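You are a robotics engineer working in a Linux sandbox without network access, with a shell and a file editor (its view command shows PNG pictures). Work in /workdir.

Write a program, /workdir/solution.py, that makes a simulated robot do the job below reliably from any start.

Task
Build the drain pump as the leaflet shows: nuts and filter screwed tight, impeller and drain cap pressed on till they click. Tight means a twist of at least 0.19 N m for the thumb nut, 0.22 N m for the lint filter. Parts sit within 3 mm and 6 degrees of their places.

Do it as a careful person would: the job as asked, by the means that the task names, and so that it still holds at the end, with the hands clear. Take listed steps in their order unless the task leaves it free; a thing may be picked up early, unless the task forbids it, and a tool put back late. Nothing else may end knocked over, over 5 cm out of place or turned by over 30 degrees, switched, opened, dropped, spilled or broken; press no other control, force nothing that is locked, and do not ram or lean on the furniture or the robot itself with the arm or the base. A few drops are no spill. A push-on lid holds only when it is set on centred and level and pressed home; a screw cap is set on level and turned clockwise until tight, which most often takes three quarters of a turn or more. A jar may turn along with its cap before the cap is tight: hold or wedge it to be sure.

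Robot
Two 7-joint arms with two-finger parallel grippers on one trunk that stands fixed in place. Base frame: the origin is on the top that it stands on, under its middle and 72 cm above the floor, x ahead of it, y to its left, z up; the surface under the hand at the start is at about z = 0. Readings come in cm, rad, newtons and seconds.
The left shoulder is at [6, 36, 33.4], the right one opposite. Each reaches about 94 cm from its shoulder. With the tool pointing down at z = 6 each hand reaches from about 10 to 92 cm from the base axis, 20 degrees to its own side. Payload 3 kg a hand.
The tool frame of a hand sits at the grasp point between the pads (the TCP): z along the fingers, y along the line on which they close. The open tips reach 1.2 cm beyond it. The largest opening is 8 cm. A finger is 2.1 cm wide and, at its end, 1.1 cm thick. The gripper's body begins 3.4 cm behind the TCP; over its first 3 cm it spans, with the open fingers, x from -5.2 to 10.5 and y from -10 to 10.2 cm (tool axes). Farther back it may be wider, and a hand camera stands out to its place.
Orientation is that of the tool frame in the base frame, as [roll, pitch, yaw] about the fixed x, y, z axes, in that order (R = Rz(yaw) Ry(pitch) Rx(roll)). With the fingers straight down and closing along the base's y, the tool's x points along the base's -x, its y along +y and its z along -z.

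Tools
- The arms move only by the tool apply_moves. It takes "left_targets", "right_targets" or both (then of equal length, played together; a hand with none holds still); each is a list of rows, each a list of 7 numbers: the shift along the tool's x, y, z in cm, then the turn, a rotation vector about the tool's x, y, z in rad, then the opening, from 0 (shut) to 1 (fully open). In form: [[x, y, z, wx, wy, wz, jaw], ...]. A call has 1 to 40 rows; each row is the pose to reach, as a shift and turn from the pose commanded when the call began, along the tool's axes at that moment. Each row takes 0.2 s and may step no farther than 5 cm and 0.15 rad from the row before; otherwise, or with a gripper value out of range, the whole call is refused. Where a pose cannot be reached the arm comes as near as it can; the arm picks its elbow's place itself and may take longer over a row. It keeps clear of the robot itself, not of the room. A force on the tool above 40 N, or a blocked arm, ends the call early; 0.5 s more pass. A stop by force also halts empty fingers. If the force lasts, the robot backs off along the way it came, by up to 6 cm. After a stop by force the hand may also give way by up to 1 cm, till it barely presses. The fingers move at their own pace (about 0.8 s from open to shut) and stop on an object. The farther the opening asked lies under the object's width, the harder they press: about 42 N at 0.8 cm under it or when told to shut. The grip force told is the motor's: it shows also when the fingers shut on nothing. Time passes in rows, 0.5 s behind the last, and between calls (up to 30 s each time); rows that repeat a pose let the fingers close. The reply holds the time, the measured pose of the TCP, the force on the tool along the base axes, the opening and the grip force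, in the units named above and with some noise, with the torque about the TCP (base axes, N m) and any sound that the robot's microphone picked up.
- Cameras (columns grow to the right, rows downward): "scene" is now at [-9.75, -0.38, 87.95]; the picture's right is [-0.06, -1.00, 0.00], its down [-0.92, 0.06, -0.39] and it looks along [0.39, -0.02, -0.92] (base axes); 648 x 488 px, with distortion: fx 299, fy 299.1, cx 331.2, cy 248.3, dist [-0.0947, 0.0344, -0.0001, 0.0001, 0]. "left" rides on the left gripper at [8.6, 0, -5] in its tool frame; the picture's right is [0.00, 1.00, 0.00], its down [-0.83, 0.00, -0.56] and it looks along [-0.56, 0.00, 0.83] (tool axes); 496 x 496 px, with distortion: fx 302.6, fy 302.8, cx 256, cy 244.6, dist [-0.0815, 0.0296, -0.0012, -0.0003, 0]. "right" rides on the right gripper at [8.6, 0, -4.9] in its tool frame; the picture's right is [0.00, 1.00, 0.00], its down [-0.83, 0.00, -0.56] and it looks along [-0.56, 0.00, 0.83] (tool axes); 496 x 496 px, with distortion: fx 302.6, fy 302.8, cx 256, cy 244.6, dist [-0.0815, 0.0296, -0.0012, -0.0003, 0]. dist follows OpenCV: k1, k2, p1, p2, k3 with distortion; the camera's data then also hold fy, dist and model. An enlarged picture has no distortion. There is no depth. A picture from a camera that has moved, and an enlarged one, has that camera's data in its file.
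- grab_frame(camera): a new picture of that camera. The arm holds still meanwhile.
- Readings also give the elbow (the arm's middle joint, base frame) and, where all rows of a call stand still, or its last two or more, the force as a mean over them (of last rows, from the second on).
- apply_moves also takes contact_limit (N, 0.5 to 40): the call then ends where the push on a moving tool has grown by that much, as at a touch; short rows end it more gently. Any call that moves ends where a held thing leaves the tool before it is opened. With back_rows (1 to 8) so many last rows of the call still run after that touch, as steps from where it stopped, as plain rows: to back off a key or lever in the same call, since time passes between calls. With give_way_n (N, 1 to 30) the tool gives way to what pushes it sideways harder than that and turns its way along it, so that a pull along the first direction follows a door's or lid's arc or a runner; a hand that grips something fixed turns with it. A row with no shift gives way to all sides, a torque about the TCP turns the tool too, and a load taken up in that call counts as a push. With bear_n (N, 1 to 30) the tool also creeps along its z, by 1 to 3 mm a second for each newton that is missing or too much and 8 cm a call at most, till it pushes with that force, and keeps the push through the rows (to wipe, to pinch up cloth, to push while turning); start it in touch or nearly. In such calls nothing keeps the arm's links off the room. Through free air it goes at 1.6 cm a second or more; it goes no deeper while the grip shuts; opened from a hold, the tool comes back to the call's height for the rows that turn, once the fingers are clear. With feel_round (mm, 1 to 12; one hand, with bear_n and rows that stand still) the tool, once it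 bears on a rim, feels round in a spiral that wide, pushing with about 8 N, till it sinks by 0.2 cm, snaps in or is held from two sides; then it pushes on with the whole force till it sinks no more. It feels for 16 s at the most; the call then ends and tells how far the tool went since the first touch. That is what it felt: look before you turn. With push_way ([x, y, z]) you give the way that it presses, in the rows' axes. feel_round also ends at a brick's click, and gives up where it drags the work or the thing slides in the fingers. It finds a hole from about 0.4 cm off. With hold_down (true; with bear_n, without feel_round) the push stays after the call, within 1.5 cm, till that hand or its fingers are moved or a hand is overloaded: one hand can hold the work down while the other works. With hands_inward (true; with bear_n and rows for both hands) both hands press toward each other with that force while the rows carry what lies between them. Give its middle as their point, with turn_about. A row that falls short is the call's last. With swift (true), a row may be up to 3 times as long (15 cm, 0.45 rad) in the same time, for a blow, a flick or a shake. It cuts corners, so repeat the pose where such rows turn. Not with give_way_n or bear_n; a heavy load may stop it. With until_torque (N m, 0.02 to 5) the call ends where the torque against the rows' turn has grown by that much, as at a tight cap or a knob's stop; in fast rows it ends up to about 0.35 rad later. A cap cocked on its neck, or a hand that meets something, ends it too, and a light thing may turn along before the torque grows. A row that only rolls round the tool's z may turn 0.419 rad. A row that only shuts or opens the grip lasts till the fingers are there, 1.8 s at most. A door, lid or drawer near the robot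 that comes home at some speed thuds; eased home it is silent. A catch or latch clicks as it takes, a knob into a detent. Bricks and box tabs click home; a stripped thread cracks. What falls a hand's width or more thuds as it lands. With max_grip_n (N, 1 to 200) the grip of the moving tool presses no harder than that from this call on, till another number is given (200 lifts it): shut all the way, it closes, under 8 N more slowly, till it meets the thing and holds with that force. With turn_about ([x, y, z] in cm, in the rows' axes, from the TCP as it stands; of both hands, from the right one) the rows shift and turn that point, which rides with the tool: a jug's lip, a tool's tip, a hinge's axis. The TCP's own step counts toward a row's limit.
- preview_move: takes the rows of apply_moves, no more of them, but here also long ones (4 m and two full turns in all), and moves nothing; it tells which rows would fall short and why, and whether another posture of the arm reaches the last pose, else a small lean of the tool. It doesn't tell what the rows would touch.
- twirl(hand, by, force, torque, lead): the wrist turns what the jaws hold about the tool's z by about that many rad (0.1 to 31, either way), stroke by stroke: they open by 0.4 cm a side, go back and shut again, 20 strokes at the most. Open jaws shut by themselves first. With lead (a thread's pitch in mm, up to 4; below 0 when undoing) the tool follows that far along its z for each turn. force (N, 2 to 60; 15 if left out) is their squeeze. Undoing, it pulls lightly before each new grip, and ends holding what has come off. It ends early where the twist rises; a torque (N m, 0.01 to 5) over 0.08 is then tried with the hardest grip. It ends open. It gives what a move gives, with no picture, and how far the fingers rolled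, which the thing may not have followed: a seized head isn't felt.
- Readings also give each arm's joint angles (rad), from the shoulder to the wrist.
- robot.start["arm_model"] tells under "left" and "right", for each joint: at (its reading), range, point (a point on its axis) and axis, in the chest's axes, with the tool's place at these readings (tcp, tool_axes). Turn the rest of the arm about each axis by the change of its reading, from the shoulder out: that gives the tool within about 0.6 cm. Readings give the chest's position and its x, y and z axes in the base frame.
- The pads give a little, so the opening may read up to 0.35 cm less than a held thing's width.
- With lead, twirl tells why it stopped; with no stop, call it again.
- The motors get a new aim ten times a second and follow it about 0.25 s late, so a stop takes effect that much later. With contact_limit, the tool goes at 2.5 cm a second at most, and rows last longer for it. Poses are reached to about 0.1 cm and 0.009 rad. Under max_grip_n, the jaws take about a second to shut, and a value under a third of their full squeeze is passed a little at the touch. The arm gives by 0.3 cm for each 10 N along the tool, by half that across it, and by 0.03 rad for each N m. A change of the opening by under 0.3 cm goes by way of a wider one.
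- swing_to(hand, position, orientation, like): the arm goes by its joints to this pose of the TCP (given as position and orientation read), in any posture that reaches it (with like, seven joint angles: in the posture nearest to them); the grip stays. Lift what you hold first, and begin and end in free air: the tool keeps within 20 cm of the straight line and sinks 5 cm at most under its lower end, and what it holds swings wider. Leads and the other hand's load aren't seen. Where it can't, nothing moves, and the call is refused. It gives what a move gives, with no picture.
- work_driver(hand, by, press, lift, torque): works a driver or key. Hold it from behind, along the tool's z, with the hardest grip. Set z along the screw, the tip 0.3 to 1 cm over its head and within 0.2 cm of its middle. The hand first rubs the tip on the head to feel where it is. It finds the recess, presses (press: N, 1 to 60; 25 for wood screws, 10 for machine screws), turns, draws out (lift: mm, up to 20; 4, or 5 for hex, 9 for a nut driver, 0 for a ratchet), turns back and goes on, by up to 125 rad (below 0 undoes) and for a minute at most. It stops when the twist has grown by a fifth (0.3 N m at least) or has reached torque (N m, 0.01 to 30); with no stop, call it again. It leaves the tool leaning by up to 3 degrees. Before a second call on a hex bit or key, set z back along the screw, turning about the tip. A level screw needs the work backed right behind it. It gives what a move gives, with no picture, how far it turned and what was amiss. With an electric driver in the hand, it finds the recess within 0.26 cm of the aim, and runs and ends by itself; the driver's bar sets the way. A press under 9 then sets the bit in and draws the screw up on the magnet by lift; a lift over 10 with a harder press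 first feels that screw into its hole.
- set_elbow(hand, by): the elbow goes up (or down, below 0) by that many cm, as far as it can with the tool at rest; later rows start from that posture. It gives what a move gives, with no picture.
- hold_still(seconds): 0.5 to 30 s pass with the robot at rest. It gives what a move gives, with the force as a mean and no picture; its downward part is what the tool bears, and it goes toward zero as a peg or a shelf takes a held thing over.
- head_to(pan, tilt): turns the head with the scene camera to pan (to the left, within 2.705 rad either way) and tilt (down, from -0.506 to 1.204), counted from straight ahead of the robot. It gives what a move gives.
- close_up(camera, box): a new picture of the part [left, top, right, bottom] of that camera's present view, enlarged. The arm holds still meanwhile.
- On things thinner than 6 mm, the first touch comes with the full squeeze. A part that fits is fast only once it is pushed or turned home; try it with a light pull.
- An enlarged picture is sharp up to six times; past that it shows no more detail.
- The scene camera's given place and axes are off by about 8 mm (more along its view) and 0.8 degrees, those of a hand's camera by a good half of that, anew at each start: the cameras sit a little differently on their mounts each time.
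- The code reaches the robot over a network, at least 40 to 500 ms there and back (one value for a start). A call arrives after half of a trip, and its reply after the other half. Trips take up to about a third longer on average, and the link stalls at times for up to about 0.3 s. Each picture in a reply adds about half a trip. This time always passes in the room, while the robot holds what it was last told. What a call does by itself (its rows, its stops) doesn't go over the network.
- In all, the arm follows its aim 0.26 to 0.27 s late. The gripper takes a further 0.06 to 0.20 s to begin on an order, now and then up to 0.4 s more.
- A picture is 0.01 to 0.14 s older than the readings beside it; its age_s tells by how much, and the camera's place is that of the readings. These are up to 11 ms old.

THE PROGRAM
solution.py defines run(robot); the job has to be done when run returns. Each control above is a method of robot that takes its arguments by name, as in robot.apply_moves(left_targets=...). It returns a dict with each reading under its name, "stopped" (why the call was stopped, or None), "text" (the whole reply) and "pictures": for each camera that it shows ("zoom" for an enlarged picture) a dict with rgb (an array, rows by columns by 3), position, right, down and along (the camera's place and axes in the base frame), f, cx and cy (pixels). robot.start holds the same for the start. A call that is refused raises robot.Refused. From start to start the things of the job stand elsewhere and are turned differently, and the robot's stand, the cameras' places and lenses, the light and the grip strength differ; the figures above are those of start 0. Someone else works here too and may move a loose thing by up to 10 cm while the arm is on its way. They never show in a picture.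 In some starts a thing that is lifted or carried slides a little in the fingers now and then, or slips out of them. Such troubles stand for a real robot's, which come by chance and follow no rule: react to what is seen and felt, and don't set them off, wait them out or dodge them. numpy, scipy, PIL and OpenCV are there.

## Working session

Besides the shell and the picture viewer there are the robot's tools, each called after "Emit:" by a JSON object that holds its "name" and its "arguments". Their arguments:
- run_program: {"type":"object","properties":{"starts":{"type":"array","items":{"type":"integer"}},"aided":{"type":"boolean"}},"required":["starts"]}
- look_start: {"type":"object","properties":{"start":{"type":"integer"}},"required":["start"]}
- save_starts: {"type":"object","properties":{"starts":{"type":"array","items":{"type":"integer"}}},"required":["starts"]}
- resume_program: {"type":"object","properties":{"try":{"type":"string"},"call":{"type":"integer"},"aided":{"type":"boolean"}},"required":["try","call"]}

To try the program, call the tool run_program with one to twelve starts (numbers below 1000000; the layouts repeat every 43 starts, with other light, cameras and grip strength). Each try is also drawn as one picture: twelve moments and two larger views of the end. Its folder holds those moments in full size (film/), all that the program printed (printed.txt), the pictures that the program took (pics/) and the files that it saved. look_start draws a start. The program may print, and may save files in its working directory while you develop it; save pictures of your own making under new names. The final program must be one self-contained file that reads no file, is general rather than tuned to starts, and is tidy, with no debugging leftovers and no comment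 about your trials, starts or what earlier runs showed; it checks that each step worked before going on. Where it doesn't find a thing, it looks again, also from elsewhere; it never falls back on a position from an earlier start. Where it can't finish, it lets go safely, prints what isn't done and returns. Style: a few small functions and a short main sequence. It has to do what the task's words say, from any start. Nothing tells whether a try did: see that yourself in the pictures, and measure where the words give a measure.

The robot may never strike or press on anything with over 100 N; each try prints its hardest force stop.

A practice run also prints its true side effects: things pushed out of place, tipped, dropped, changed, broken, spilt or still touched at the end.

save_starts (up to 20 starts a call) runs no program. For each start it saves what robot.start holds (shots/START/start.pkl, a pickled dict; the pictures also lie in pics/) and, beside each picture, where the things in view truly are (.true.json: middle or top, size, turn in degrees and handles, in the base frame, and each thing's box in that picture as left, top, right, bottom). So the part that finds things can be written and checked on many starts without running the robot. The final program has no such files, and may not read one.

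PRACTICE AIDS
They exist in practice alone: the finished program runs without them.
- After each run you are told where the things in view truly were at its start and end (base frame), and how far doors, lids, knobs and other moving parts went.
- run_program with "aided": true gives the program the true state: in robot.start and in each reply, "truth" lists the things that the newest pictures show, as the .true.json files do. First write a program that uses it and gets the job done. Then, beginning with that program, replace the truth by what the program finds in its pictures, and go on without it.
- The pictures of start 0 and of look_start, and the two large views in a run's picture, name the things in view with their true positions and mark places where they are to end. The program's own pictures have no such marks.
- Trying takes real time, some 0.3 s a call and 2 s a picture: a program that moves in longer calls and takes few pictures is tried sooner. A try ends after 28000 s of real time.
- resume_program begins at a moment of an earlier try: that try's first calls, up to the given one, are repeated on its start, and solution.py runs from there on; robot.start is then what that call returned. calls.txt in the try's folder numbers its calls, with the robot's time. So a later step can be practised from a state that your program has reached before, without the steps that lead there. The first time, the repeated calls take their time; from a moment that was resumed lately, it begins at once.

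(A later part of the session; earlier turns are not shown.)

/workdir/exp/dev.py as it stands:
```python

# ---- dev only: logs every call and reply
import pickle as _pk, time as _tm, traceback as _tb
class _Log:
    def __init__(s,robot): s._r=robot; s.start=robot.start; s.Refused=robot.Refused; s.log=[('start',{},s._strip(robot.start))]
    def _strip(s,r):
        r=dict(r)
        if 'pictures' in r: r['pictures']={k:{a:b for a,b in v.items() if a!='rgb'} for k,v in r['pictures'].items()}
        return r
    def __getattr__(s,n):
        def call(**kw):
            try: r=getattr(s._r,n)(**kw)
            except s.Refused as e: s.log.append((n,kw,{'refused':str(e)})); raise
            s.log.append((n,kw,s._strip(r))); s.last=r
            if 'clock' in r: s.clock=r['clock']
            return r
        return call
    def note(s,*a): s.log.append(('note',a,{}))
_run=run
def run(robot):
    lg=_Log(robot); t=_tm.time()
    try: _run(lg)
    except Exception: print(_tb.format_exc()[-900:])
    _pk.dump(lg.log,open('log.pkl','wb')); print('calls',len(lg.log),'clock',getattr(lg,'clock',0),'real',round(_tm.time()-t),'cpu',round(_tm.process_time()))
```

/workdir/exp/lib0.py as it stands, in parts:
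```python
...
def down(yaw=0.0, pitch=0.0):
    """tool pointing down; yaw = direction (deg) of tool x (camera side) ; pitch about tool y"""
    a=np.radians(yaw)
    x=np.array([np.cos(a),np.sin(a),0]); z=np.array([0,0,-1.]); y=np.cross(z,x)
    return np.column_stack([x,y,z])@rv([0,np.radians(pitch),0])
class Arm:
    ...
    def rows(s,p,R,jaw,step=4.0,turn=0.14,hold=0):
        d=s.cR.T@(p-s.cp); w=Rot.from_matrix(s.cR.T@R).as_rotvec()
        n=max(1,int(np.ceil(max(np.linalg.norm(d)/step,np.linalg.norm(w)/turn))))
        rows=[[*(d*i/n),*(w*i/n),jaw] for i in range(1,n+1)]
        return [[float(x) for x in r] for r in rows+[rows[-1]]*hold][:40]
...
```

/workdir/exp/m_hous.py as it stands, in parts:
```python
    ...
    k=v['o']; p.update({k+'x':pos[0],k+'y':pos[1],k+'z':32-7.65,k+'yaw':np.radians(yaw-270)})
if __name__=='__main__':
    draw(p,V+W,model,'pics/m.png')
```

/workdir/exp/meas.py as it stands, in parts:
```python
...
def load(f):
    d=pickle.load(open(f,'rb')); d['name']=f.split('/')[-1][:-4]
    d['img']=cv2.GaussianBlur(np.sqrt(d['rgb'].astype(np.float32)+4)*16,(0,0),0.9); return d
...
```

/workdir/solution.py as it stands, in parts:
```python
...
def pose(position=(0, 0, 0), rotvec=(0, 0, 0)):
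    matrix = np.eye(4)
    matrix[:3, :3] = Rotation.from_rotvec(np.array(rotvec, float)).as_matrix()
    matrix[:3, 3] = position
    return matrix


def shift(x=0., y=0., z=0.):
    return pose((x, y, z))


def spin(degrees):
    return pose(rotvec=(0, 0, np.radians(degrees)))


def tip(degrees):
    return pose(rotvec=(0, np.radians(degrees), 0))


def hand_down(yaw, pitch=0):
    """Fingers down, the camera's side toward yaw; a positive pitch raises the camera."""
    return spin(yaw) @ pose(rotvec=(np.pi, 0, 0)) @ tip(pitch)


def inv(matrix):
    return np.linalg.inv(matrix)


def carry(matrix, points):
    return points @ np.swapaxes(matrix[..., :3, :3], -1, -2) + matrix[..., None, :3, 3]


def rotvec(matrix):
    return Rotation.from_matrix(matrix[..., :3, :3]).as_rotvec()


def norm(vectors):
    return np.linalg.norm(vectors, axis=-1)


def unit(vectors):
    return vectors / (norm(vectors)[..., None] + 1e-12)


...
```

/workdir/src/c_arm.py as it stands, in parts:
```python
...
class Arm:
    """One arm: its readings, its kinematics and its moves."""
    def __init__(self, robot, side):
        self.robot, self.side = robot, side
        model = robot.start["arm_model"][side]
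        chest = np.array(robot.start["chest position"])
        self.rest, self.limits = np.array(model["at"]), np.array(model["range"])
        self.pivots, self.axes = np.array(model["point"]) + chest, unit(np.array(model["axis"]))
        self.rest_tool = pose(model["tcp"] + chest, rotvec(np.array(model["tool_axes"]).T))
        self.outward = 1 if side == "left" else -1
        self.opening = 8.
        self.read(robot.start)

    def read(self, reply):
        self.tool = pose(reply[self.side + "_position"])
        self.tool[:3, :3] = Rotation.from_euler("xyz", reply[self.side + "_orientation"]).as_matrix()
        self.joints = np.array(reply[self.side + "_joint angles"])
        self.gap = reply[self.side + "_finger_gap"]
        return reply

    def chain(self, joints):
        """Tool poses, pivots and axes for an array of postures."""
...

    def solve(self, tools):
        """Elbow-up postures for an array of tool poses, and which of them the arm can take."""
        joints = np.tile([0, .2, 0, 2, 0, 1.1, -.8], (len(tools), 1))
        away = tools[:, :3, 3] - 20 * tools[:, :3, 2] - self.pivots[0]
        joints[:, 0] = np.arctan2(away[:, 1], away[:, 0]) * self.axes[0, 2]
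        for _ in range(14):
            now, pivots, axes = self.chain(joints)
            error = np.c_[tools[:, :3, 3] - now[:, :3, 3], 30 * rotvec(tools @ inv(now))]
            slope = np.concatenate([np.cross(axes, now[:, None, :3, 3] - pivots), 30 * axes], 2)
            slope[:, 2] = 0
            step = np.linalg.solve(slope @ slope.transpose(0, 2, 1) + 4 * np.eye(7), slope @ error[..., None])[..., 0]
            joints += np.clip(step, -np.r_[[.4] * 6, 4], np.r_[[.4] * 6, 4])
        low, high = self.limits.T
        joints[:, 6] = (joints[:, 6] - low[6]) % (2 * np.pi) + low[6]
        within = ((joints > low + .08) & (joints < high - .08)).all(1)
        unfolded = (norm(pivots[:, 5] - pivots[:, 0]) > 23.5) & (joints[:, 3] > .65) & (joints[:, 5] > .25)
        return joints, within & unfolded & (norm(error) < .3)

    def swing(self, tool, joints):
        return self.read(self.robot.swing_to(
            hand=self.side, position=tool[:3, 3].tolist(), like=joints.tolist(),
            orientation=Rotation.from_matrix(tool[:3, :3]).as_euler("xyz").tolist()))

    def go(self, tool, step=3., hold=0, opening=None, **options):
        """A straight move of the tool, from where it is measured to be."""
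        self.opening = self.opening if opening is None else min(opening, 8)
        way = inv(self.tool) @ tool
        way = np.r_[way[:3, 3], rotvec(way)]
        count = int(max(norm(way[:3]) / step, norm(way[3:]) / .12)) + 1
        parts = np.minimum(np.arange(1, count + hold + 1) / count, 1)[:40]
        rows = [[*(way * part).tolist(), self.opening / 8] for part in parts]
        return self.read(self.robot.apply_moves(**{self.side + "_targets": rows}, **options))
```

Emit:
{"name": "run_program", "arguments": {"starts": [43,46,47,52,53,55,56,62], "aided": true}}

```text
start 43: the program ran to its end; ended at 4 s after 1 calls; force stops 0; side effects: none; picture: runs/017_start43/film.png
truly, at the start (base frame, cm): magnet rotor middle [13.2, 13.9, 3.5], turned 20.0 degrees; brass bearing middle [42.6, 31.7, 0.8], turned -57.0 degrees; shaft seal middle [14.2, -8.1, 1.0], turned -148.0 degrees; red housing seal middle [28.5, 23.5, 2.0], turned -90.0 degrees; pump housing middle [33.3, -14.0, 5.1], turned -90.0 degrees; green filter seal middle [35.9, 27.0, 2.0], turned -90.0 degrees; thumb nut middle [29.9, -25.1, 2.2], turned -75.0 degrees; thumb nut middle [23.1, -32.9, 1.2], turned -40.0 degrees; impeller middle [14.0, -1.7, 1.6], turned -77.0 degrees; lint filter middle [19.1, -24.0, 4.6], turned -49.0 degrees; drain cap middle [42.0, 0.6, 0.9], turned 94.0 degrees; pump leaflet middle [56.1, -6.4, 13.3], turned -93.0 degrees; pump motor middle [26.7, 2.0, 8.7], turned -90.0 degrees; blue work board middle [27.5, 2.0, 1.0], turned -90.0 degrees
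truly, at the end (base frame, cm): magnet rotor middle [13.2, 13.9, 3.5], turned 20.0 degrees; brass bearing middle [42.6, 31.7, 0.8], turned -57.0 degrees; shaft seal middle [14.2, -8.1, 1.0], turned -148.0 degrees; red housing seal middle [28.5, 23.5, 2.0], turned -90.0 degrees; pump housing middle [33.3, -14.0, 5.1], turned -90.0 degrees; green filter seal middle [35.9, 27.0, 2.0], turned -90.0 degrees; thumb nut middle [29.9, -25.1, 2.2], turned -75.0 degrees; thumb nut middle [23.1, -32.9, 1.2], turned -40.0 degrees; impeller middle [14.0, -1.7, 1.6], turned -77.0 degrees; lint filter middle [19.1, -24.0, 4.6], turned -49.0 degrees; drain cap middle [42.0, 0.6, 0.9], turned 94.0 degrees; pump leaflet middle [56.1, -6.4, 13.3], turned -93.0 degrees
Traceback (most recent call last):
  File "solution.py", line 174, in run
    try: _run(lg)
         ~~~~^^^^
  File "solution.py", line 147, in run
    for a in(L,R): sw(a,shift(10,a.outward*80,40)@hand_down(180+85*a.outward),True)
                   ~~^^^^^^^^^^^^^^^^^^^^^^^^^^^^^^^^^^^^^^^^^^^^^^^^^^^^^^^^^^^^^^
  File "solution.py", line 146, in sw
    if pr: print(a.side,ok,round(r['clock']-t,1),r['stopped'],a.tool[:3,3]-T[:3,3],a.joints-q[0])
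                                 ~~~~~~~~~~^~
TypeError: unsupported operand type(s) for -: 'float' and 'function'

calls 2 clock 3.7 real 3 cpu 1

start 46: the program ran to its end; ended at 4 s after 1 calls; force stops 0; side effects: none; picture: runs/017_start46/film.png
truly, at the start (base frame, cm): magnet rotor middle [41.1, -6.0, 4.5], turned 34.0 degrees; brass bearing middle [27.4, 13.2, 1.8], turned -174.0 degrees; shaft seal middle [40.8, 8.1, 1.5], turned 94.0 degrees; red housing seal middle [33.5, 23.5, 2.0], turned -90.0 degrees; pump housing middle [40.9, -18.5, 5.1], turned -94.0 degrees; green filter seal middle [40.9, 27.0, 2.0], turned -90.0 degrees; thumb nut middle [18.0, -16.1, 1.2], turned 120.0 degrees; thumb nut middle [31.2, -12.9, 2.2], turned -40.0 degrees; impeller middle [17.2, 14.6, 1.0], turned -148.0 degrees; lint filter middle [28.6, -34.2, 2.8], turned -13.0 degrees; drain cap middle [15.6, -4.3, 1.0], turned -169.0 degrees; pump leaflet middle [58.2, -11.7, 13.3], turned -90.0 degrees; pump motor middle [31.7, 2.0, 8.7], turned -90.0 degrees; blue work board middle [32.5, 2.0, 1.0], turned -90.0 degrees
truly, at the end (base frame, cm): magnet rotor middle [41.1, -6.0, 4.5], turned 34.0 degrees; brass bearing middle [27.4, 13.2, 1.8], turned -174.0 degrees; shaft seal middle [40.8, 8.1, 1.5], turned 94.0 degrees; red housing seal middle [33.5, 23.5, 2.0], turned -90.0 degrees; pump housing middle [40.9, -18.5, 5.1], turned -94.0 degrees; green filter seal middle [40.9, 27.0, 2.0], turned -90.0 degrees; thumb nut middle [18.0, -16.1, 1.2], turned 120.0 degrees; thumb nut middle [31.2, -12.9, 2.2], turned -40.0 degrees; impeller middle [17.2, 14.6, 1.0], turned -148.0 degrees; lint filter middle [28.6, -34.2, 2.8], turned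 -13.0 degrees; drain cap middle [15.6, -4.3, 1.0], turned -169.0 degrees; pump leaflet middle [58.2, -11.7, 13.3], turned -90.0 degrees
Traceback (most recent call last):
  File "solution.py", line 174, in run
    try: _run(lg)
         ~~~~^^^^
  File "solution.py", line 147, in run
    for a in(L,R): sw(a,shift(10,a.outward*80,40)@hand_down(180+85*a.outward),True)
                   ~~^^^^^^^^^^^^^^^^^^^^^^^^^^^^^^^^^^^^^^^^^^^^^^^^^^^^^^^^^^^^^^
  File "solution.py", line 146, in sw
    if pr: print(a.side,ok,round(r['clock']-t,1),r['stopped'],a.tool[:3,3]-T[:3,3],a.joints-q[0])
                                 ~~~~~~~~~~^~
TypeError: unsupported operand type(s) for -: 'float' and 'function'

calls 2 clock 3.7 real 3 cpu 1

start 47: the program ran to its end; ended at 4 s after 1 calls; force stops 0; side effects: none; picture: runs/017_start47/film.png
truly, at the start (base frame, cm): magnet rotor middle [43.7, -10.9, 4.5], turned -11.0 degrees; brass bearing middle [18.9, -9.4, 1.2], turned 164.0 degrees; shaft seal middle [33.1, 33.5, 0.5], turned -79.0 degrees; red housing seal middle [33.5, 18.5, 2.0], turned -90.0 degrees; pump housing middle [37.0, -25.7, 5.1], turned 1.0 degrees; green filter seal middle [40.9, 22.0, 2.0], turned -90.0 degrees; thumb nut middle [17.4, -16.1, 1.2], turned -134.0 degrees; thumb nut middle [18.4, 8.0, 1.2], turned -80.0 degrees; impeller middle [19.0, 17.3, 1.6], turned 64.0 degrees; lint filter middle [27.2, -38.6, 3.6], turned -46.0 degrees; drain cap middle [27.3, -19.8, 2.0], turned -3.0 degrees; pump leaflet middle [56.9, -2.9, 13.3], turned -90.0 degrees; pump motor middle [31.7, -3.0, 8.7], turned -90.0 degrees
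truly, at the end (base frame, cm): magnet rotor middle [43.7, -10.9, 4.5], turned -11.0 degrees; brass bearing middle [18.9, -9.4, 1.2], turned 164.0 degrees; shaft seal middle [33.1, 33.5, 0.5], turned -79.0 degrees; red housing seal middle [33.5, 18.5, 2.0], turned -90.0 degrees; pump housing middle [37.0, -25.7, 5.1], turned 1.0 degrees; green filter seal middle [40.9, 22.0, 2.0], turned -90.0 degrees; thumb nut middle [17.4, -16.1, 1.2], turned -134.0 degrees; thumb nut middle [18.4, 8.0, 1.2], turned -80.0 degrees; impeller middle [19.0, 17.3, 1.6], turned 64.0 degrees; lint filter middle [27.2, -38.6, 3.6], turned -46.0 degrees; drain cap middle [27.3, -19.8, 2.0], turned -3.0 degrees; pump leaflet middle [56.9, -2.9, 13.3], turned -90.0 degrees
Traceback (most recent call last):
  File "solution.py", line 174, in run
    try: _run(lg)
         ~~~~^^^^
  File "solution.py", line 147, in run
    for a in(L,R): sw(a,shift(10,a.outward*80,40)@hand_down(180+85*a.outward),True)
                   ~~^^^^^^^^^^^^^^^^^^^^^^^^^^^^^^^^^^^^^^^^^^^^^^^^^^^^^^^^^^^^^^
  File "solution.py", line 146, in sw
    if pr: print(a.side,ok,round(r['clock']-t,1),r['stopped'],a.tool[:3,3]-T[:3,3],a.joints-q[0])
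                                 ~~~~~~~~~~^~
TypeError: unsupported operand type(s) for -: 'float' and 'function'

calls 2 clock 3.6 real 3 cpu 1

start 52: the program ran to its end; ended at 4 s after 1 calls; force stops 0; side effects: none; picture: runs/017_start52/film.png
truly, at the start (base frame, cm): magnet rotor middle [46.0, 24.4, 3.5], turned -64.0 degrees; brass bearing middle [44.5, -12.0, 1.8], turned -62.0 degrees; shaft seal middle [15.9, 11.5, 0.5], turned 28.0 degrees; red housing seal middle [33.5, 13.5, 2.0], turned -90.0 degrees; pump housing middle [38.3, -24.0, 5.1], turned -90.0 degrees; green filter seal middle [40.9, 17.0, 2.0], turned -90.0 degrees; thumb nut middle [15.4, -14.3, 1.2], turned -44.0 degrees; thumb nut middle [12.7, -17.3, 1.3], turned 18.0 degrees; impeller middle [49.5, 17.2, 1.0], turned -110.0 degrees; lint filter middle [24.7, -38.3, 4.6], turned 145.0 degrees; drain cap middle [24.9, -25.7, 2.0], turned -165.0 degrees; pump leaflet middle [57.5, -8.0, 13.3], turned -90.0 degrees; pump motor middle [31.7, -8.0, 8.7], turned -90.0 degrees; blue work board middle [32.5, -8.0, 1.0], turned -90.0 degrees
truly, at the end (base frame, cm): magnet rotor middle [46.0, 24.4, 3.5], turned -64.0 degrees; brass bearing middle [44.5, -12.0, 1.8], turned -62.0 degrees; shaft seal middle [15.9, 11.5, 0.5], turned 28.0 degrees; red housing seal middle [33.5, 13.5, 2.0], turned -90.0 degrees; pump housing middle [38.3, -24.0, 5.1], turned -90.0 degrees; green filter seal middle [40.9, 17.0, 2.0], turned -90.0 degrees; thumb nut middle [15.4, -14.3, 1.2], turned -44.0 degrees; thumb nut middle [12.7, -17.3, 1.3], turned 18.0 degrees; impeller middle [49.5, 17.2, 1.0], turned -110.0 degrees; lint filter middle [24.7, -38.3, 4.6],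 turned 145.0 degrees; drain cap middle [24.9, -25.7, 2.0], turned -165.0 degrees; pump leaflet middle [57.5, -8.0, 13.3], turned -90.0 degrees; pump motor middle [31.7, -8.0, 8.7], turned -90.0 degrees; blue work board middle [32.5, -8.0, 1.0], turned -90.0 degrees
Traceback (most recent call last):
  File "solution.py", line 174, in run
    try: _run(lg)
         ~~~~^^^^
  File "solution.py", line 147, in run
    for a in(L,R): sw(a,shift(10,a.outward*80,40)@hand_down(180+85*a.outward),True)
                   ~~^^^^^^^^^^^^^^^^^^^^^^^^^^^^^^^^^^^^^^^^^^^^^^^^^^^^^^^^^^^^^^
  File "solution.py", line 146, in sw
    if pr: print(a.side,ok,round(r['clock']-t,1),r['stopped'],a.tool[:3,3]-T[:3,3],a.joints-q[0])
                                 ~~~~~~~~~~^~
TypeError: unsupported operand type(s) for -: 'float' and 'function'

calls 2 clock 3.6 real 3 cpu 1

start 53: the program ran to its end; ended at 5 s after 1 calls; force stops 0; side effects: none; picture: runs/017_start53/film.png
truly, at the start (base frame, cm): magnet rotor middle [43.2, 16.5, 3.5], turned -95.0 degrees; brass bearing middle [44.2, -2.9, 1.8], turned -81.0 degrees; shaft seal middle [34.9, -3.6, 1.5], turned -171.0 degrees; red housing seal middle [33.5, 3.5, 2.0], turned -90.0 degrees; pump housing middle [38.0, -36.8, 5.1], turned 86.0 degrees; green filter seal middle [40.9, 7.0, 2.0], turned -90.0 degrees; thumb nut middle [19.1, -28.8, 1.2], turned 130.0 degrees; impeller middle [17.8, -2.6, 1.0], turned -180.0 degrees; drain cap middle [40.3, -50.4, 1.0], turned 51.0 degrees; pump leaflet middle [59.3, -24.5, 13.3], turned -88.0 degrees; pump motor middle [31.7, -18.0, 8.7], turned -90.0 degrees; blue work board middle [32.5, -18.0, 1.0], turned -90.0 degrees
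truly, at the end (base frame, cm): magnet rotor middle [43.2, 16.5, 3.5], turned -95.0 degrees; brass bearing middle [44.2, -2.9, 1.8], turned -81.0 degrees; shaft seal middle [34.9, -3.6, 1.5], turned -171.0 degrees; red housing seal middle [33.5, 3.5, 2.0], turned -90.0 degrees; pump housing middle [38.0, -36.8, 5.1], turned 86.0 degrees; green filter seal middle [40.9, 7.0, 2.0], turned -90.0 degrees; thumb nut middle [19.1, -28.8, 1.2], turned 130.0 degrees; impeller middle [17.8, -2.6, 1.0], turned -180.0 degrees; drain cap middle [40.3, -50.4, 1.0], turned 51.0 degrees; pump leaflet middle [59.3, -24.5, 13.3], turned -88.0 degrees; pump motor middle [31.7, -18.0, 8.7], turned -90.0 degrees; blue work board middle [32.5, -18.0, 1.0], turned -90.0 degrees
Traceback (most recent call last):
  File "solution.py", line 174, in run
    try: _run(lg)
         ~~~~^^^^
  File "solution.py", line 147, in run
    for a in(L,R): sw(a,shift(10,a.outward*80,40)@hand_down(180+85*a.outward),True)
                   ~~^^^^^^^^^^^^^^^^^^^^^^^^^^^^^^^^^^^^^^^^^^^^^^^^^^^^^^^^^^^^^^
  File "solution.py", line 146, in sw
    if pr: print(a.side,ok,round(r['clock']-t,1),r['stopped'],a.tool[:3,3]-T[:3,3],a.joints-q[0])
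                                 ~~~~~~~~~~^~
TypeError: unsupported operand type(s) for -: 'float' and 'function'

calls 2 clock 4.4 real 5 cpu 2

start 55: the program ran to its end; ended at 3 s after 1 calls; force stops 0; side effects: none; picture: runs/017_start55/film.png
truly, at the start (base frame, cm): magnet rotor middle [18.2, 8.9, 3.5], turned -33.0 degrees; brass bearing middle [18.4, 32.4, 1.4], turned 87.0 degrees; shaft seal middle [54.5, 35.4, 0.5], turned -102.0 degrees; red housing seal middle [33.5, 33.5, 2.0], turned -90.0 degrees; pump housing middle [37.8, -5.5, 5.1], turned 139.0 degrees; green filter seal middle [40.9, 37.0, 2.0], turned -90.0 degrees; thumb nut middle [25.5, -6.5, 2.2], turned 46.0 degrees; thumb nut middle [18.8, 14.8, 1.2], turned -5.0 degrees; impeller middle [27.9, 41.1, 2.0], turned 63.0 degrees; lint filter middle [39.7, -17.7, 4.6], turned 78.0 degrees; drain cap middle [15.8, -11.1, 1.0], turned 3.0 degrees; pump leaflet middle [60.4, 6.4, 13.3], turned -93.0 degrees; pump motor middle [31.7, 12.0, 8.7], turned -90.0 degrees; blue work board middle [32.5, 12.0, 1.0], turned -90.0 degrees
truly, at the end (base frame, cm): magnet rotor middle [18.2, 8.9, 3.5], turned -33.0 degrees; brass bearing middle [18.4, 32.4, 1.4], turned 87.0 degrees; shaft seal middle [54.5, 35.4, 0.5], turned -102.0 degrees; red housing seal middle [33.5, 33.5, 2.0], turned -90.0 degrees; pump housing middle [37.8, -5.5, 5.1], turned 139.0 degrees; green filter seal middle [40.9, 37.0, 2.0], turned -90.0 degrees; thumb nut middle [25.5, -6.5, 2.2], turned 46.0 degrees; thumb nut middle [18.8, 14.8, 1.2], turned -5.0 degrees; impeller middle [27.9, 41.1, 2.0], turned 63.0 degrees; lint filter middle [39.7, -17.7, 4.6], turned 78.0 degrees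; drain cap middle [15.8, -11.1, 1.0], turned 3.0 degrees; pump leaflet middle [60.4, 6.4, 13.3], turned -93.0 degrees; pump motor middle [31.7, 12.0, 8.7], turned -90.0 degrees; blue work board middle [32.5, 12.0, 1.0], turned -90.0 degrees
Traceback (most recent call last):
  File "solution.py", line 174, in run
    try: _run(lg)
         ~~~~^^^^
  File "solution.py", line 147, in run
    for a in(L,R): sw(a,shift(10,a.outward*80,40)@hand_down(180+85*a.outward),True)
                   ~~^^^^^^^^^^^^^^^^^^^^^^^^^^^^^^^^^^^^^^^^^^^^^^^^^^^^^^^^^^^^^^
  File "solution.py", line 146, in sw
    if pr: print(a.side,ok,round(r['clock']-t,1),r['stopped'],a.tool[:3,3]-T[:3,3],a.joints-q[0])
                                 ~~~~~~~~~~^~
TypeError: unsupported operand type(s) for -: 'float' and 'function'

calls 2 clock 2.7 real 2 cpu 1

start 56: the program ran to its end; ended at 4 s after 1 calls; force stops 0; side effects: none; picture: runs/017_start56/film.png
truly, at the start (base frame, cm): magnet rotor middle [17.0, 23.3, 3.5], turned 74.0 degrees; brass bearing middle [33.0, 34.1, 1.0], turned 70.0 degrees; shaft seal middle [16.4, -16.0, 0.5], turned -50.0 degrees; red housing seal middle [33.5, 23.5, 2.0], turned -90.0 degrees; pump housing middle [38.2, -14.0, 5.1], turned -90.0 degrees; green filter seal middle [40.9, 27.0, 2.0], turned -90.0 degrees; thumb nut middle [17.8, 16.6, 1.2], turned -44.0 degrees; thumb nut middle [19.1, -6.0, 1.2], turned 47.0 degrees; impeller middle [27.5, -10.8, 2.0], turned 134.0 degrees; lint filter middle [15.1, 3.7, 2.8], turned 100.0 degrees; drain cap middle [15.6, -21.7, 1.0], turned 69.0 degrees; pump leaflet middle [60.8, -7.2, 13.3], turned -90.0 degrees; pump motor middle [31.7, 2.0, 8.7], turned -90.0 degrees;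 blue work board middle [32.5, 2.0, 1.0], turned -90.0 degrees
truly, at the end (base frame, cm): magnet rotor middle [17.0, 23.3, 3.5], turned 74.0 degrees; brass bearing middle [33.0, 34.1, 1.0], turned 70.0 degrees; shaft seal middle [16.4, -16.0, 0.5], turned -50.0 degrees; red housing seal middle [33.5, 23.5, 2.0], turned -90.0 degrees; pump housing middle [38.2, -14.0, 5.1], turned -90.0 degrees; green filter seal middle [40.9, 27.0, 2.0], turned -90.0 degrees; thumb nut middle [17.8, 16.6, 1.2], turned -44.0 degrees; thumb nut middle [19.1, -6.0, 1.2], turned 47.0 degrees; impeller middle [27.5, -10.8, 2.0], turned 134.0 degrees; lint filter middle [15.1, 3.7, 2.8], turned 100.0 degrees; drain cap middle [15.6, -21.7, 1.0], turned 69.0 degrees; pump leaflet middle [60.8, -7.2, 13.3], turned -90.0 degrees
Traceback (most recent call last):
  File "solution.py", line 174, in run
    try: _run(lg)
         ~~~~^^^^
  File "solution.py", line 147, in run
    for a in(L,R): sw(a,shift(10,a.outward*80,40)@hand_down(180+85*a.outward),True)
                   ~~^^^^^^^^^^^^^^^^^^^^^^^^^^^^^^^^^^^^^^^^^^^^^^^^^^^^^^^^^^^^^^
  File "solution.py", line 146, in sw
    if pr: print(a.side,ok,round(r['clock']-t,1),r['stopped'],a.tool[:3,3]-T[:3,3],a.joints-q[0])
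                                 ~~~~~~~~~~^~
TypeError: unsupported operand type(s) for -: 'float' and 'function'

calls 2 clock 3.3 real 3 cpu 1

start 62: the program ran to its end; ended at 3 s after 1 calls; force stops 0; side effects: none; picture: runs/017_start62/film.png
truly, at the start (base frame, cm): magnet rotor middle [15.3, 18.3, 3.5], turned 161.0 degrees; brass bearing middle [45.1, 44.2, 1.0], turned 104.0 degrees; shaft seal middle [23.0, 15.8, 1.5], turned 103.0 degrees; red housing seal middle [33.5, 33.5, 2.0], turned -90.0 degrees; pump housing middle [35.8, -7.4, 5.1], turned 103.0 degrees; green filter seal middle [40.9, 37.0, 2.0], turned -90.0 degrees; thumb nut middle [14.5, -16.5, 1.2], turned 13.0 degrees; thumb nut middle [17.9, 6.3, 1.2], turned -45.0 degrees; impeller middle [25.7, 24.3, 2.0], turned 113.0 degrees; lint filter middle [39.3, -23.6, 2.8], turned 175.0 degrees; drain cap middle [16.1, -0.6, 1.0], turned 134.0 degrees; pump leaflet middle [61.6, 17.0, 13.3], turned -90.0 degrees; pump motor middle [31.7, 12.0, 8.7], turned -90.0 degrees; blue work board middle [32.5, 12.0, 1.0], turned -90.0 degrees
truly, at the end (base frame, cm): magnet rotor middle [15.3, 18.3, 3.5], turned 161.0 degrees; brass bearing middle [45.1, 44.2, 1.0], turned 104.0 degrees; shaft seal middle [23.0, 15.8, 1.5], turned 103.0 degrees; red housing seal middle [33.5, 33.5, 2.0], turned -90.0 degrees; pump housing middle [35.8, -7.4, 5.1], turned 103.0 degrees; green filter seal middle [40.9, 37.0, 2.0], turned -90.0 degrees; thumb nut middle [14.5, -16.5, 1.2], turned 13.0 degrees; thumb nut middle [17.9, 6.3, 1.2], turned -45.0 degrees; impeller middle [25.7, 24.3, 2.0], turned 113.0 degrees; lint filter middle [39.3, -23.6, 2.8], turned 175.0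 degrees; drain cap middle [16.1, -0.6, 1.0], turned 134.0 degrees; pump leaflet middle [61.6, 17.0, 13.3], turned -90.0 degrees; pump motor middle [31.7, 12.0, 8.7], turned -90.0 degrees
Traceback (most recent call last):
  File "solution.py", line 174, in run
    try: _run(lg)
         ~~~~^^^^
  File "solution.py", line 147, in run
    for a in(L,R): sw(a,shift(10,a.outward*80,40)@hand_down(180+85*a.outward),True)
                   ~~^^^^^^^^^^^^^^^^^^^^^^^^^^^^^^^^^^^^^^^^^^^^^^^^^^^^^^^^^^^^^^
  File "solution.py", line 146, in sw
    if pr: print(a.side,ok,round(r['clock']-t,1),r['stopped'],a.tool[:3,3]-T[:3,3],a.joints-q[0])
                                 ~~~~~~~~~~^~
TypeError: unsupported operand type(s) for -: 'float' and 'function'

calls 2 clock 3.3 real 3 cpu 1
```

```bash
cd /workdir; ls runs | tail -9
```

```text
016_start101
017_start43
017_start46
017_start47
017_start52
017_start53
017_start55
017_start56
017_start62
```

```bash
cd /workdir
cat > src/b_shapes.py <<'E'

# ---------------------------------------------------------------- shapes

class Turned:
    """A body of revolution, given by its closed outline of (radius, height) corners."""
    GRAIN = .01

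    def __init__(self, outline, place=np.eye(4), smooth=()):
        self.outline, self.place = np.array(outline, float), place
        self.corner = np.array([0, self.outline[:, 1].min()]) - 3 * self.GRAIN
        cells = np.round((self.outline - self.corner) / self.GRAIN).astype(np.int32)
        section = cv2.fillPoly(np.zeros(cells.max(0)[::-1] + 4, np.uint8), [cells], 1)
        section[:, :3] = section[:, 3:4]
        self.section = cv2.erode(section, np.ones((5, 5))) > 0
        self.rims = [self.circle(*corner) for index, corner in enumerate(self.outline)
                     if corner[0] > 0 and index not in smooth]
        self.sides = list(zip(self.outline, np.roll(self.outline, -1, 0)))
        self.skin = carry(place, np.vstack([self.circle(*corner)[:, 0] for a, b in self.sides
                                            for corner in np.linspace(a, b, int(norm(b - a) / .3) + 2)]))

    @staticmethod
    def circle(radius, height):
        around = np.linspace(0, 2 * np.pi, int(12 + 16 * radius), endpoint=False)
        cos, sin, flat = np.cos(around), np.sin(around), 0 * around
        return np.stack([np.c_[radius * cos, radius * sin, flat + height], np.c_[-sin, cos, flat]], 1)

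    def edges(self, eye):
        """Points and directions of the rims, and of the flanks as seen from the eye."""
        x, y, z = carry(inv(self.place), eye[None])[0]
        found = list(self.rims)
        for (r0, z0), (r1, z1) in self.sides:
            if z1 - z0 > .25 and r0 > 0:
                grazing = (r0 + (r1 - r0) * (z - z0) / (z1 - z0)) / (np.hypot(x, y) + 1e-6)
                for side in (1, -1) if abs(grazing) < 1 else ():
                    around = np.arctan2(y, x) + side * np.arccos(grazing)
                    ends = [(r * np.cos(around), r * np.sin(around), h) for r, h in ((r0, z0), (r1, z1))]
                    found.append(line(*np.array(ends)))
        return placed(self.place, np.vstack(found))

    def holds(self, points):
        local = carry(inv(self.place), points)
        column = (np.hypot(local[..., 0], local[..., 1]) - self.corner[0]) / self.GRAIN
        row = (local[..., 2] - self.corner[1]) / self.GRAIN
        return lookup(self.section, row, column)


class Block:
    """A box between two corners."""

    def __init__(self, low, high, place=np.eye(4), step=.3):
        self.low, self.high, self.place = np.minimum(low, high), np.maximum(low, high), place
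        corners = np.stack(np.meshgrid(*zip(self.low, self.high)), -1).reshape(-1, 3)
        self.lines = np.vstack([line(a, b) for a in corners for b in corners if (a < b).sum() == 1 > (a > b).sum()])
        ticks = [np.linspace(a, b, int((b - a) / step) + 2) for a, b in zip(self.low, self.high)]
        grid = np.stack(np.meshgrid(*ticks), -1).reshape(-1, 3)
        self.skin = carry(place, grid[((grid == self.low) | (grid == self.high)).any(1)])

    def edges(self, eye):
        return placed(self.place, self.lines)

    def holds(self, points):
        local = carry(inv(self.place), points)
        return ((local > self.low + .015) & (local < self.high - .015)).all(-1)


def line(start, end):
    count = int(min(norm(end - start) / .3, 24)) + 1
    points = start + (end - start) * ((np.arange(count) + .5) / count)[:, None]
    return np.stack([points, np.tile(unit(end - start), (count, 1))], 1)


def placed(matrix, edges):
    return np.stack([carry(matrix, edges[:, 0]), edges[:, 1] @ matrix[:3, :3].T], 1)


def lookup(table, row, column):
    return table[np.clip(row + .5, 0, len(table) - 1).astype(int), np.clip(column + .5, 0, table.shape[1] - 1).astype(int)]


def skin(shape):
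    return np.vstack([body.skin for body in shape])


def ball(centre, radius):
    heights = np.linspace(-1, 1, 400)
    around, girth = 2.4 * np.arange(400), np.sqrt(1 - heights ** 2)
    return centre + radius * np.c_[girth * np.cos(around), girth * np.sin(around), heights]


def pipe(azimuth, height, radius, length):
    return Turned([(radius - .22, 2.4), (radius, 2.4), (radius, length - .5), (radius + .1, length - .5),
                   (radius, length), (radius - .22, length)], shift(z=height) @ spin(azimuth) @ tip(90), (0, 1, 2))


def fingers(gap):
    return [Block((-.92, side * gap / 2, -.6), (.92, side * (gap / 2 + 1.45), 1.15)) for side in (1, -1)] + [
        Block((-1.05, side * (gap / 2 + .3), -3.4), (1.05, side * (gap / 2 + 2.65), -.6)) for side in (1, -1)]


# Each shape has its z along its axis and its origin in the middle of its foot.
ROD, NIPPLE = 4.6, np.array([-3.31, -3.31, 3.35])
MOTOR = [Turned([(1.045, 3), (1.5, 3), (1.5, 5.4), (3.1, 5.4), (3.1, 6.2), (2.25, 6.2), (2.25, 6.95), (2.1, 7.1),
                 (1.85, 7.1), (1.85, 6.2), (1.16, 6.2), (1.045, 6.08)], smooth=(0, 1, 2, 3)),
         Block((-4.8, -8, 0), (7.2, 8, 1))] + [
    Turned([(0, 6.2), (.3, 6.2), (.3, 15.2), (.2, 15.32), (0, 15.32)], shift(y=y), (1,)) for y in (ROD, -ROD)]
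COILS = [Block((2.8, -4.4, 1), (6.6, 4.4, 6)), Block((-2.4, -2.8, 1), (2.8, 2.8, 5.4)), Block((-.9, -5.4, 5.4), (.9, 5.4, 6.15))]
ROTOR = [Turned([(0, 0), (.81, 0), (.96, .15), (.96, 3.2), (.37, 3.2), (.37, 6.92), (.29, 7), (0, 7)])]
BEARING = [Turned([(.55, 0), (.88, 0), (1, .12), (1, .6), (1.39, .6), (1.39, 1.6), (.42, 1.6), (.42, .13)])]
SEAL = [Turned([(.52, 0), (1.01, 0), (1.08, .07), (1.08, .83), (1.01, .9), (.52, .9), (.42, .8), (.42, .1)])]
IMPELLER = [Turned([(.5, 0), (1.9, 0), (1.9, .2), (.85, .25), (.85, 1.6), (.6, 1.9), (0, 1.9), (0, 1.5), (.4, 1.5), (.4, .1)],
                   smooth=(3, 4, 8))] + [Block((.85, -.1, .2), (1.87, .1, 1.3), spin(a)) for a in (0, 90, 180, 270)]
RING = [Turned([(2.35, 0), (2.9, 0), (2.9, .4), (2.35, .4)])]
HOUSING = [Turned([(2.3, 0), (2.9, 0), (2.9, 7.5), (2.25, 7.5), (2.25, 7.97), (2.1, 8.12), (2.02, 8.12), (1.9, 8), (1.9, 6.8),
                   (2.3, 6.8)], smooth=(6, 7, 8, 9)),
           pipe(132, 4.03, 1.45, 5.66), pipe(9.6, 2.38, 1.05, 5.25),
           Turned([(0, -1.4), (.48, -1.4), (.48, -.25), (.7, -.25), (.7, 0), (.48, 0), (.48, .9), (.38, 1), (0, 1)],
                  pose(NIPPLE), (1,))] + [
    body for side in (1, -1) for body in (Block((-1, side * 2.7, 6.7), (1, side * 5.6, 7.48)),
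                                          Turned([(.38, 7.49), (.39, 7.5)], shift(y=side * ROD), (1,)))]
NUT = [Turned([(.34, 0), (.74, 0), (.74, 1.2), (1.21, 1.2), (1.21, 2.4), (.34, 2.4)])]
FILTER = [Turned([(0, 0), (1.8, 0), (1.8, 4.6), (2.9, 4.6), (2.9, 5.2), (0, 5.2)]), Block((-2, -.55, 5.2), (2, .55, 7.2))]
CAP = [Turned([(.53, 0), (.89, 0), (.89, 1.7), (.72, 2), (0, 2), (0, 1.5), (.5, 1.5)], smooth=(2, 6))]

# The right hand without its fingers, in the tool frame; the left one is its mirror image.
HAND = np.vstack([ball((0, 5.45, -7.95), 5.65), ball((0, -5.4, -8.25), 5.25)] + [Block(*corners, step=.9).skin for corners in (
    ((-3.15, -10.2, -10), (3.15, 10.2, -3.4)), ((-5.2, -1.6, -8.5), (-3, 1.6, -4.5)), ((3, -.7, -10), (8.5, .7, -7.4)))] + [
    Block((-1.15, -1.15, -2.45), (1.15, 1.15, 0), shift(8.6, 0, -5) @ tip(-34), .9).skin])

E
cat > src/d_room.py <<'E'

# ---------------------------------------------------------------- keeping clear

class Room:
    """A height map of everything that an arm must not touch."""
    CELL, CORNER, SIZE = .25, np.array([-20, -100]), (440, 800)

    def __init__(self, clouds):
        self.heights = np.zeros(self.SIZE, np.float32)
        points = np.vstack(clouds)
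        cells = np.clip((points[:, :2] - self.CORNER) / self.CELL + .5, 0, np.subtract(self.SIZE, 1)).astype(int)
        np.maximum.at(self.heights, tuple(cells.T), points[:, 2])
        self.widened = {}

    def above(self, points, margin):
        """How far the points are over whatever stands within the margin of them."""
        if margin not in self.widened:
            size = 2 * round(margin / self.CELL) + 1
            kernel = cv2.getStructuringElement(cv2.MORPH_ELLIPSE if margin < 3 else cv2.MORPH_RECT, (size, size))
            self.widened[margin] = cv2.dilate(self.heights, kernel)
        cells = (points[..., :2] - self.CORNER) / self.CELL
        return points[..., 2] - lookup(self.widened[margin], cells[..., 0], cells[..., 1])

    def headroom(self, arm, joints, margin=1., held=np.zeros((0, 3))):
        """For each posture, how far the hand's body, what it holds and the links are over the map."""
        tools, pivots, _ = arm.chain(joints)
        hand = carry(tools, np.vstack([HAND * [1, -arm.outward, 1], held]))
        forearm = np.linspace(pivots[:, 3], pivots[:, 5], 7, axis=1)
        links = np.concatenate([forearm, carry(tools, np.array([[0, 0, -15], [0, 0, -21]]))], 1)
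        return np.minimum(self.above(hand, margin).min(1), self.above(links, 5.5).min(1) - 6)


def column(x, y, radius, height):
    grid = np.mgrid[-radius:radius:.25, -radius:radius:.25].reshape(2, -1).T
    grid = grid[norm(grid) <= radius]
    return np.c_[grid + (x, y), np.full(len(grid), height)]


def route(arm, room, tool, joints, load):
    """The lowest way to a pose: straight up, by the joints across, straight down.  None if there is none."""
    for height in np.arange(0, 46, 3):
        ends = np.array([shift(z=max(0, height - end[2, 3])) @ end for end in (arm.tool, tool)])
        postures, possible = arm.solve(ends, [arm.joints[2], joints[2]])
        if height <= arm.tool[2, 3]:
            postures[0], possible[0] = arm.joints, True
        if possible.all() and room.headroom(arm, np.linspace(*postures, 30), 2., load).min() > 2.5:
            return ends, postures[1]

E
python3 - <<'E'
import re
s=open('/workdir/src/c_arm.py').read()
s=s.replace("def solve(self, tools):","def solve(self, tools, swivel=0.):").replace("        away = tools","        joints[:, 2] = swivel\n        away = tools")
s=s.replace("np.arctan2(away[:, 1], away[:, 0]) * self.axes[0, 2]","np.arctan2(away[:, 1], away[:, 0]) * self.axes[0, 2] - joints[:, 2]")
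open('/workdir/src/c_arm.py','w').write(s)
s=open('/workdir/exp/dev.py').read()
s=s.replace("s._r=robot;","s._r=robot; s.clock=0;")
open('/workdir/exp/dev.py','w').write(s)
E
cat > exp/e12.py <<'E'
def proj(pic,cam,P):
    d=carry(inv(cam),np.asarray(P,float)); x,y=d[:,0]/d[:,2],d[:,1]/d[:,2]
    r2=x*x+y*y;k=1+pic['dist'][0]*r2+pic['dist'][1]*r2*r2
    return np.c_[pic['f']*x*k+pic['cx'],pic['f']*y*k+pic['cy']]
def campose(p): return pose(p['position'],rotvec(np.column_stack([p['right'],p['down'],p['along']])))
def run(robot):
    np.set_printoptions(precision=2,suppress=True)
    L,R=Arm(robot,'left'),Arm(robot,'right')
    for a in(L,R): a.pic=robot.start['pictures'][a.side]; a.mount=inv(a.tool)@campose(a.pic)
    def sw(a,T,q=None):
        q=a.solve(T[None])[0][0] if q is None else q
        t=robot.clock; q0=a.joints; r=a.swing(T,q)
        robot.note('swing',r['clock']-t,q0,q,a.joints,a.tool[:3,3]-T[:3,3])
        if r['stopped']: print('swing',r['stopped'])
    park=lambda a: shift(12,a.outward*88,40)@hand_down(180+85*a.outward)
    for a in(L,R): sw(a,park(a))
    robot.head_to(pan=0,tilt=1.166)
    r=robot.grab_frame(camera='scene'); pic=r['pictures']['scene']; truth=r['truth']
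    for y in(-36,0,36):
        u=proj(pic,campose(pic),[[x,y+s*22,0] for x in(8,62) for s in(-1,1)]); lo,hi=u.min(0),u.max(0)
        robot.close_up(camera='scene',box=[int(lo[0]),int(lo[1]),int(hi[0]),int(hi[1])])
    clouds=[column(0,0,4.5,100)]; parts=[]
    for t in truth:
        c=np.array(t['centre'])
        if 'leaflet' in t['name']: clouds.append(carry(shift(c[0],c[1],0)@spin(t['yaw']+90)@shift(-9.65)@tip(20),Block((0,-21,0),(.2,21,28.2)).skin)); clouds.append(carry(shift(c[0],c[1],0),Block((0,-21,26),(10,21,26.5)).skin))
        elif 'motor' in t['name']: M=shift(c[0]-1.2,c[1],1); clouds.append(carry(M,skin(MOTOR+COILS)))
        elif 'board' not in t['name']:
            big='housing' in t['name'] and 'red' not in t['name']
            clouds.append(column(c[0],c[1],6 if big else 3,2*c[2])); parts.append((t['name'],c,max(t['size'])/2))
    rooms={a:Room(clouds+[column(6,36*a.outward,8.5,42),column(6,-36*a.outward,8.5,80)]) for a in(L,R)}
    def goto(a,Ts,pref):
        Ts=np.array(Ts); q,ok=a.solve(Ts); load=skin(fingers(8))
        ok&=rooms[a].headroom(a,q,1.5,load)>1
        for i in sorted(np.flatnonzero(ok),key=lambda i:pref[i]+.1*norm(q[i]-a.joints))[:6]:
            way=route(a,rooms[a],Ts[i],q[i],load)
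            if way:
                if way[0][0][2,3]>a.tool[2,3]+.1: a.go(way[0][0])
                try: sw(a,way[0][1],way[1])
                except robot.Refused as e: print('refused',str(e)[:150]); continue
                r=a.go(Ts[i],hold=1)
                if r['stopped'] or norm(a.tool[:3,3]-Ts[i][:3,3])>.6: print('short',a.side,Ts[i][:3,3],a.tool[:3,3],r['stopped'])
                return True
    def snap(a,name,c,rad):
        cam=a.tool@a.mount; u=proj(a.pic,cam,[c])[0]; h=np.clip(rad*a.pic['f']/norm(c-cam[:3,3]),42,248); u=np.clip(u,h,496-h)
        robot.note('snap',name,a.side,a.tool,a.gap)
        robot.close_up(camera=a.side,box=[int(u[0]-h),int(u[1]-h),int(u[0]+h),int(u[1]+h)])
    def looks(c,d,pitches=(0,20,-15,40)): return [pose(c)@hand_down(y,p)@shift(z=-d) for p in pitches for y in range(0,360,15)],[abs(p)/20 for p in pitches for y in range(0,360,15)]
    done=set()
    for a in(L,R):
        c=M[:3,3]+[0,0,7]
        for yaw,p in((90,0),(180,25),(270,0)):
            Ts=[pose(c)@hand_down(y,p)@shift(z=-20) for y in range(0,360,15)]
            if goto(a,Ts,[abs((y-yaw+180)%360-180) for y in range(0,360,15)]): snap(a,'motor',c,11)
        for i,(name,c,rad) in sorted(enumerate(parts),key=lambda t:t[1][1][1]):
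            if i in done or (a is L and c[1]<0 and norm(c[:2]-[6,-36])>34) or norm(c[:2]-[6,36*a.outward])<33: continue
            if goto(a,*looks(c,16)):
                done.add(i); snap(a,name,c,rad+3)
                T=a.tool@shift(z=9.5-max(rad-2,0)); q,ok=a.solve(T[None])
                if ok[0] and rooms[a].headroom(a,q,1.5,skin(fingers(8)))[0]>.5: a.go(T,hold=1); snap(a,name,c,rad+1.5)
        if a is R and robot.start['pictures']['scene']['f']>0 and goto(a,[shift(26,-8,26)@hand_down(-20,45)],[0]): snap(a,'mast',np.array([0,0,15.]),40)
        if not goto(a,[park(a)],[0]): print('no park')
    print('left out',[parts[i][0] for i in range(len(parts)) if i not in done])
E
cat > exp/fake.py <<'E'
"""kinematic fake robot for offline checks: python3 exp/fake.py LAYOUT"""
import sys,pickle,json,glob,numpy as np
from scipy.spatial.transform import Rotation
G={}; exec(compile(open('solution.py').read(),'solution.py','exec'),G)
class Fake:
    class Refused(Exception): pass
    def __init__(s,n):
        s.start=pickle.load(open(f'shots/{n}/start.pkl','rb')); s.state={k:v for k,v in s.start.items() if k not in('pictures','arm_model')}
        d=json.load(open(f'shots/{n}/pics/000_scene.true.json')); s.truth=d if isinstance(d,list) else d['things']
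        s.arms={k:G['Arm'](s,k) for k in('left','right')}
    def put(s,k,T,q,dt):
        a=s.arms[k]; a.tool,a.joints=T,q; s.state['clock']+=dt
        s.state.update({k+'_position':T[:3,3].tolist(),k+'_orientation':Rotation.from_matrix(T[:3,:3]).as_euler('xyz').tolist(),k+'_joint angles':list(q)}); return dict(s.state)
    def swing_to(s,hand,position,orientation,like):
        T=G['pose'](position,Rotation.from_euler('xyz',orientation).as_rotvec()); return s.put(hand,T,np.array(like),1+np.abs(np.array(like)-s.arms[hand].joints).max()*1.4)
    def apply_moves(s,**kw):
        k='left' if 'left_targets' in kw else 'right'; rows=kw[k+'_targets']; r=rows[-1]; a=s.arms[k]; T=a.tool@G['pose'](r[:3],r[3:6])
        return s.put(k,T,a.solve(T[None],a.joints[2])[0][0],.7+.2*len(rows))
    def head_to(s,**kw): return dict(s.state)
    def grab_frame(s,camera): return dict(pictures={camera:s.start['pictures'][camera]},truth=s.truth)
    def close_up(s,camera,box): return dict(pictures={'zoom':s.start['pictures'][camera]},truth=s.truth)
if __name__=='__main__':
    for n in sys.argv[1:]: print('layout',n); G['run'](Fake(n))
E
cat src/[a-d]_*.py exp/e12.py exp/dev.py > solution.py; python3 exp/fake.py 0 3 4 10 12 13 19; rm -f log.pkl
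```

```text
layout 0
left out []
calls 132 clock 106.92026320389091 real 5 cpu 6
layout 3
left out ['thumb nut']
calls 124 clock 104.40247310222826 real 7 cpu 12
layout 4
left out []
calls 134 clock 108.90918505901094 real 3 cpu 15
layout 10
left out []
calls 117 clock 96.9240124299655 real 3 cpu 18
layout 12
left out []
calls 131 clock 102.84884341301496 real 2 cpu 20
layout 13
left out []
calls 139 clock 110.14537900695788 real 3 cpu 23
layout 19
Traceback (most recent call last):
  File "solution.py", line 396, in run
    try: _run(lg)
         ~~~~^^^^
  File "solution.py", line 362, in run
    c=M[:3,3]+[0,0,7]
      ^
UnboundLocalError: cannot access local variable 'M' where it is not associated with a value

calls 10 clock 6.201152683236057 real 0 cpu 23
```

```bash
cd /workdir; rm -rf runs/017_*
```

```text
(no output)
```

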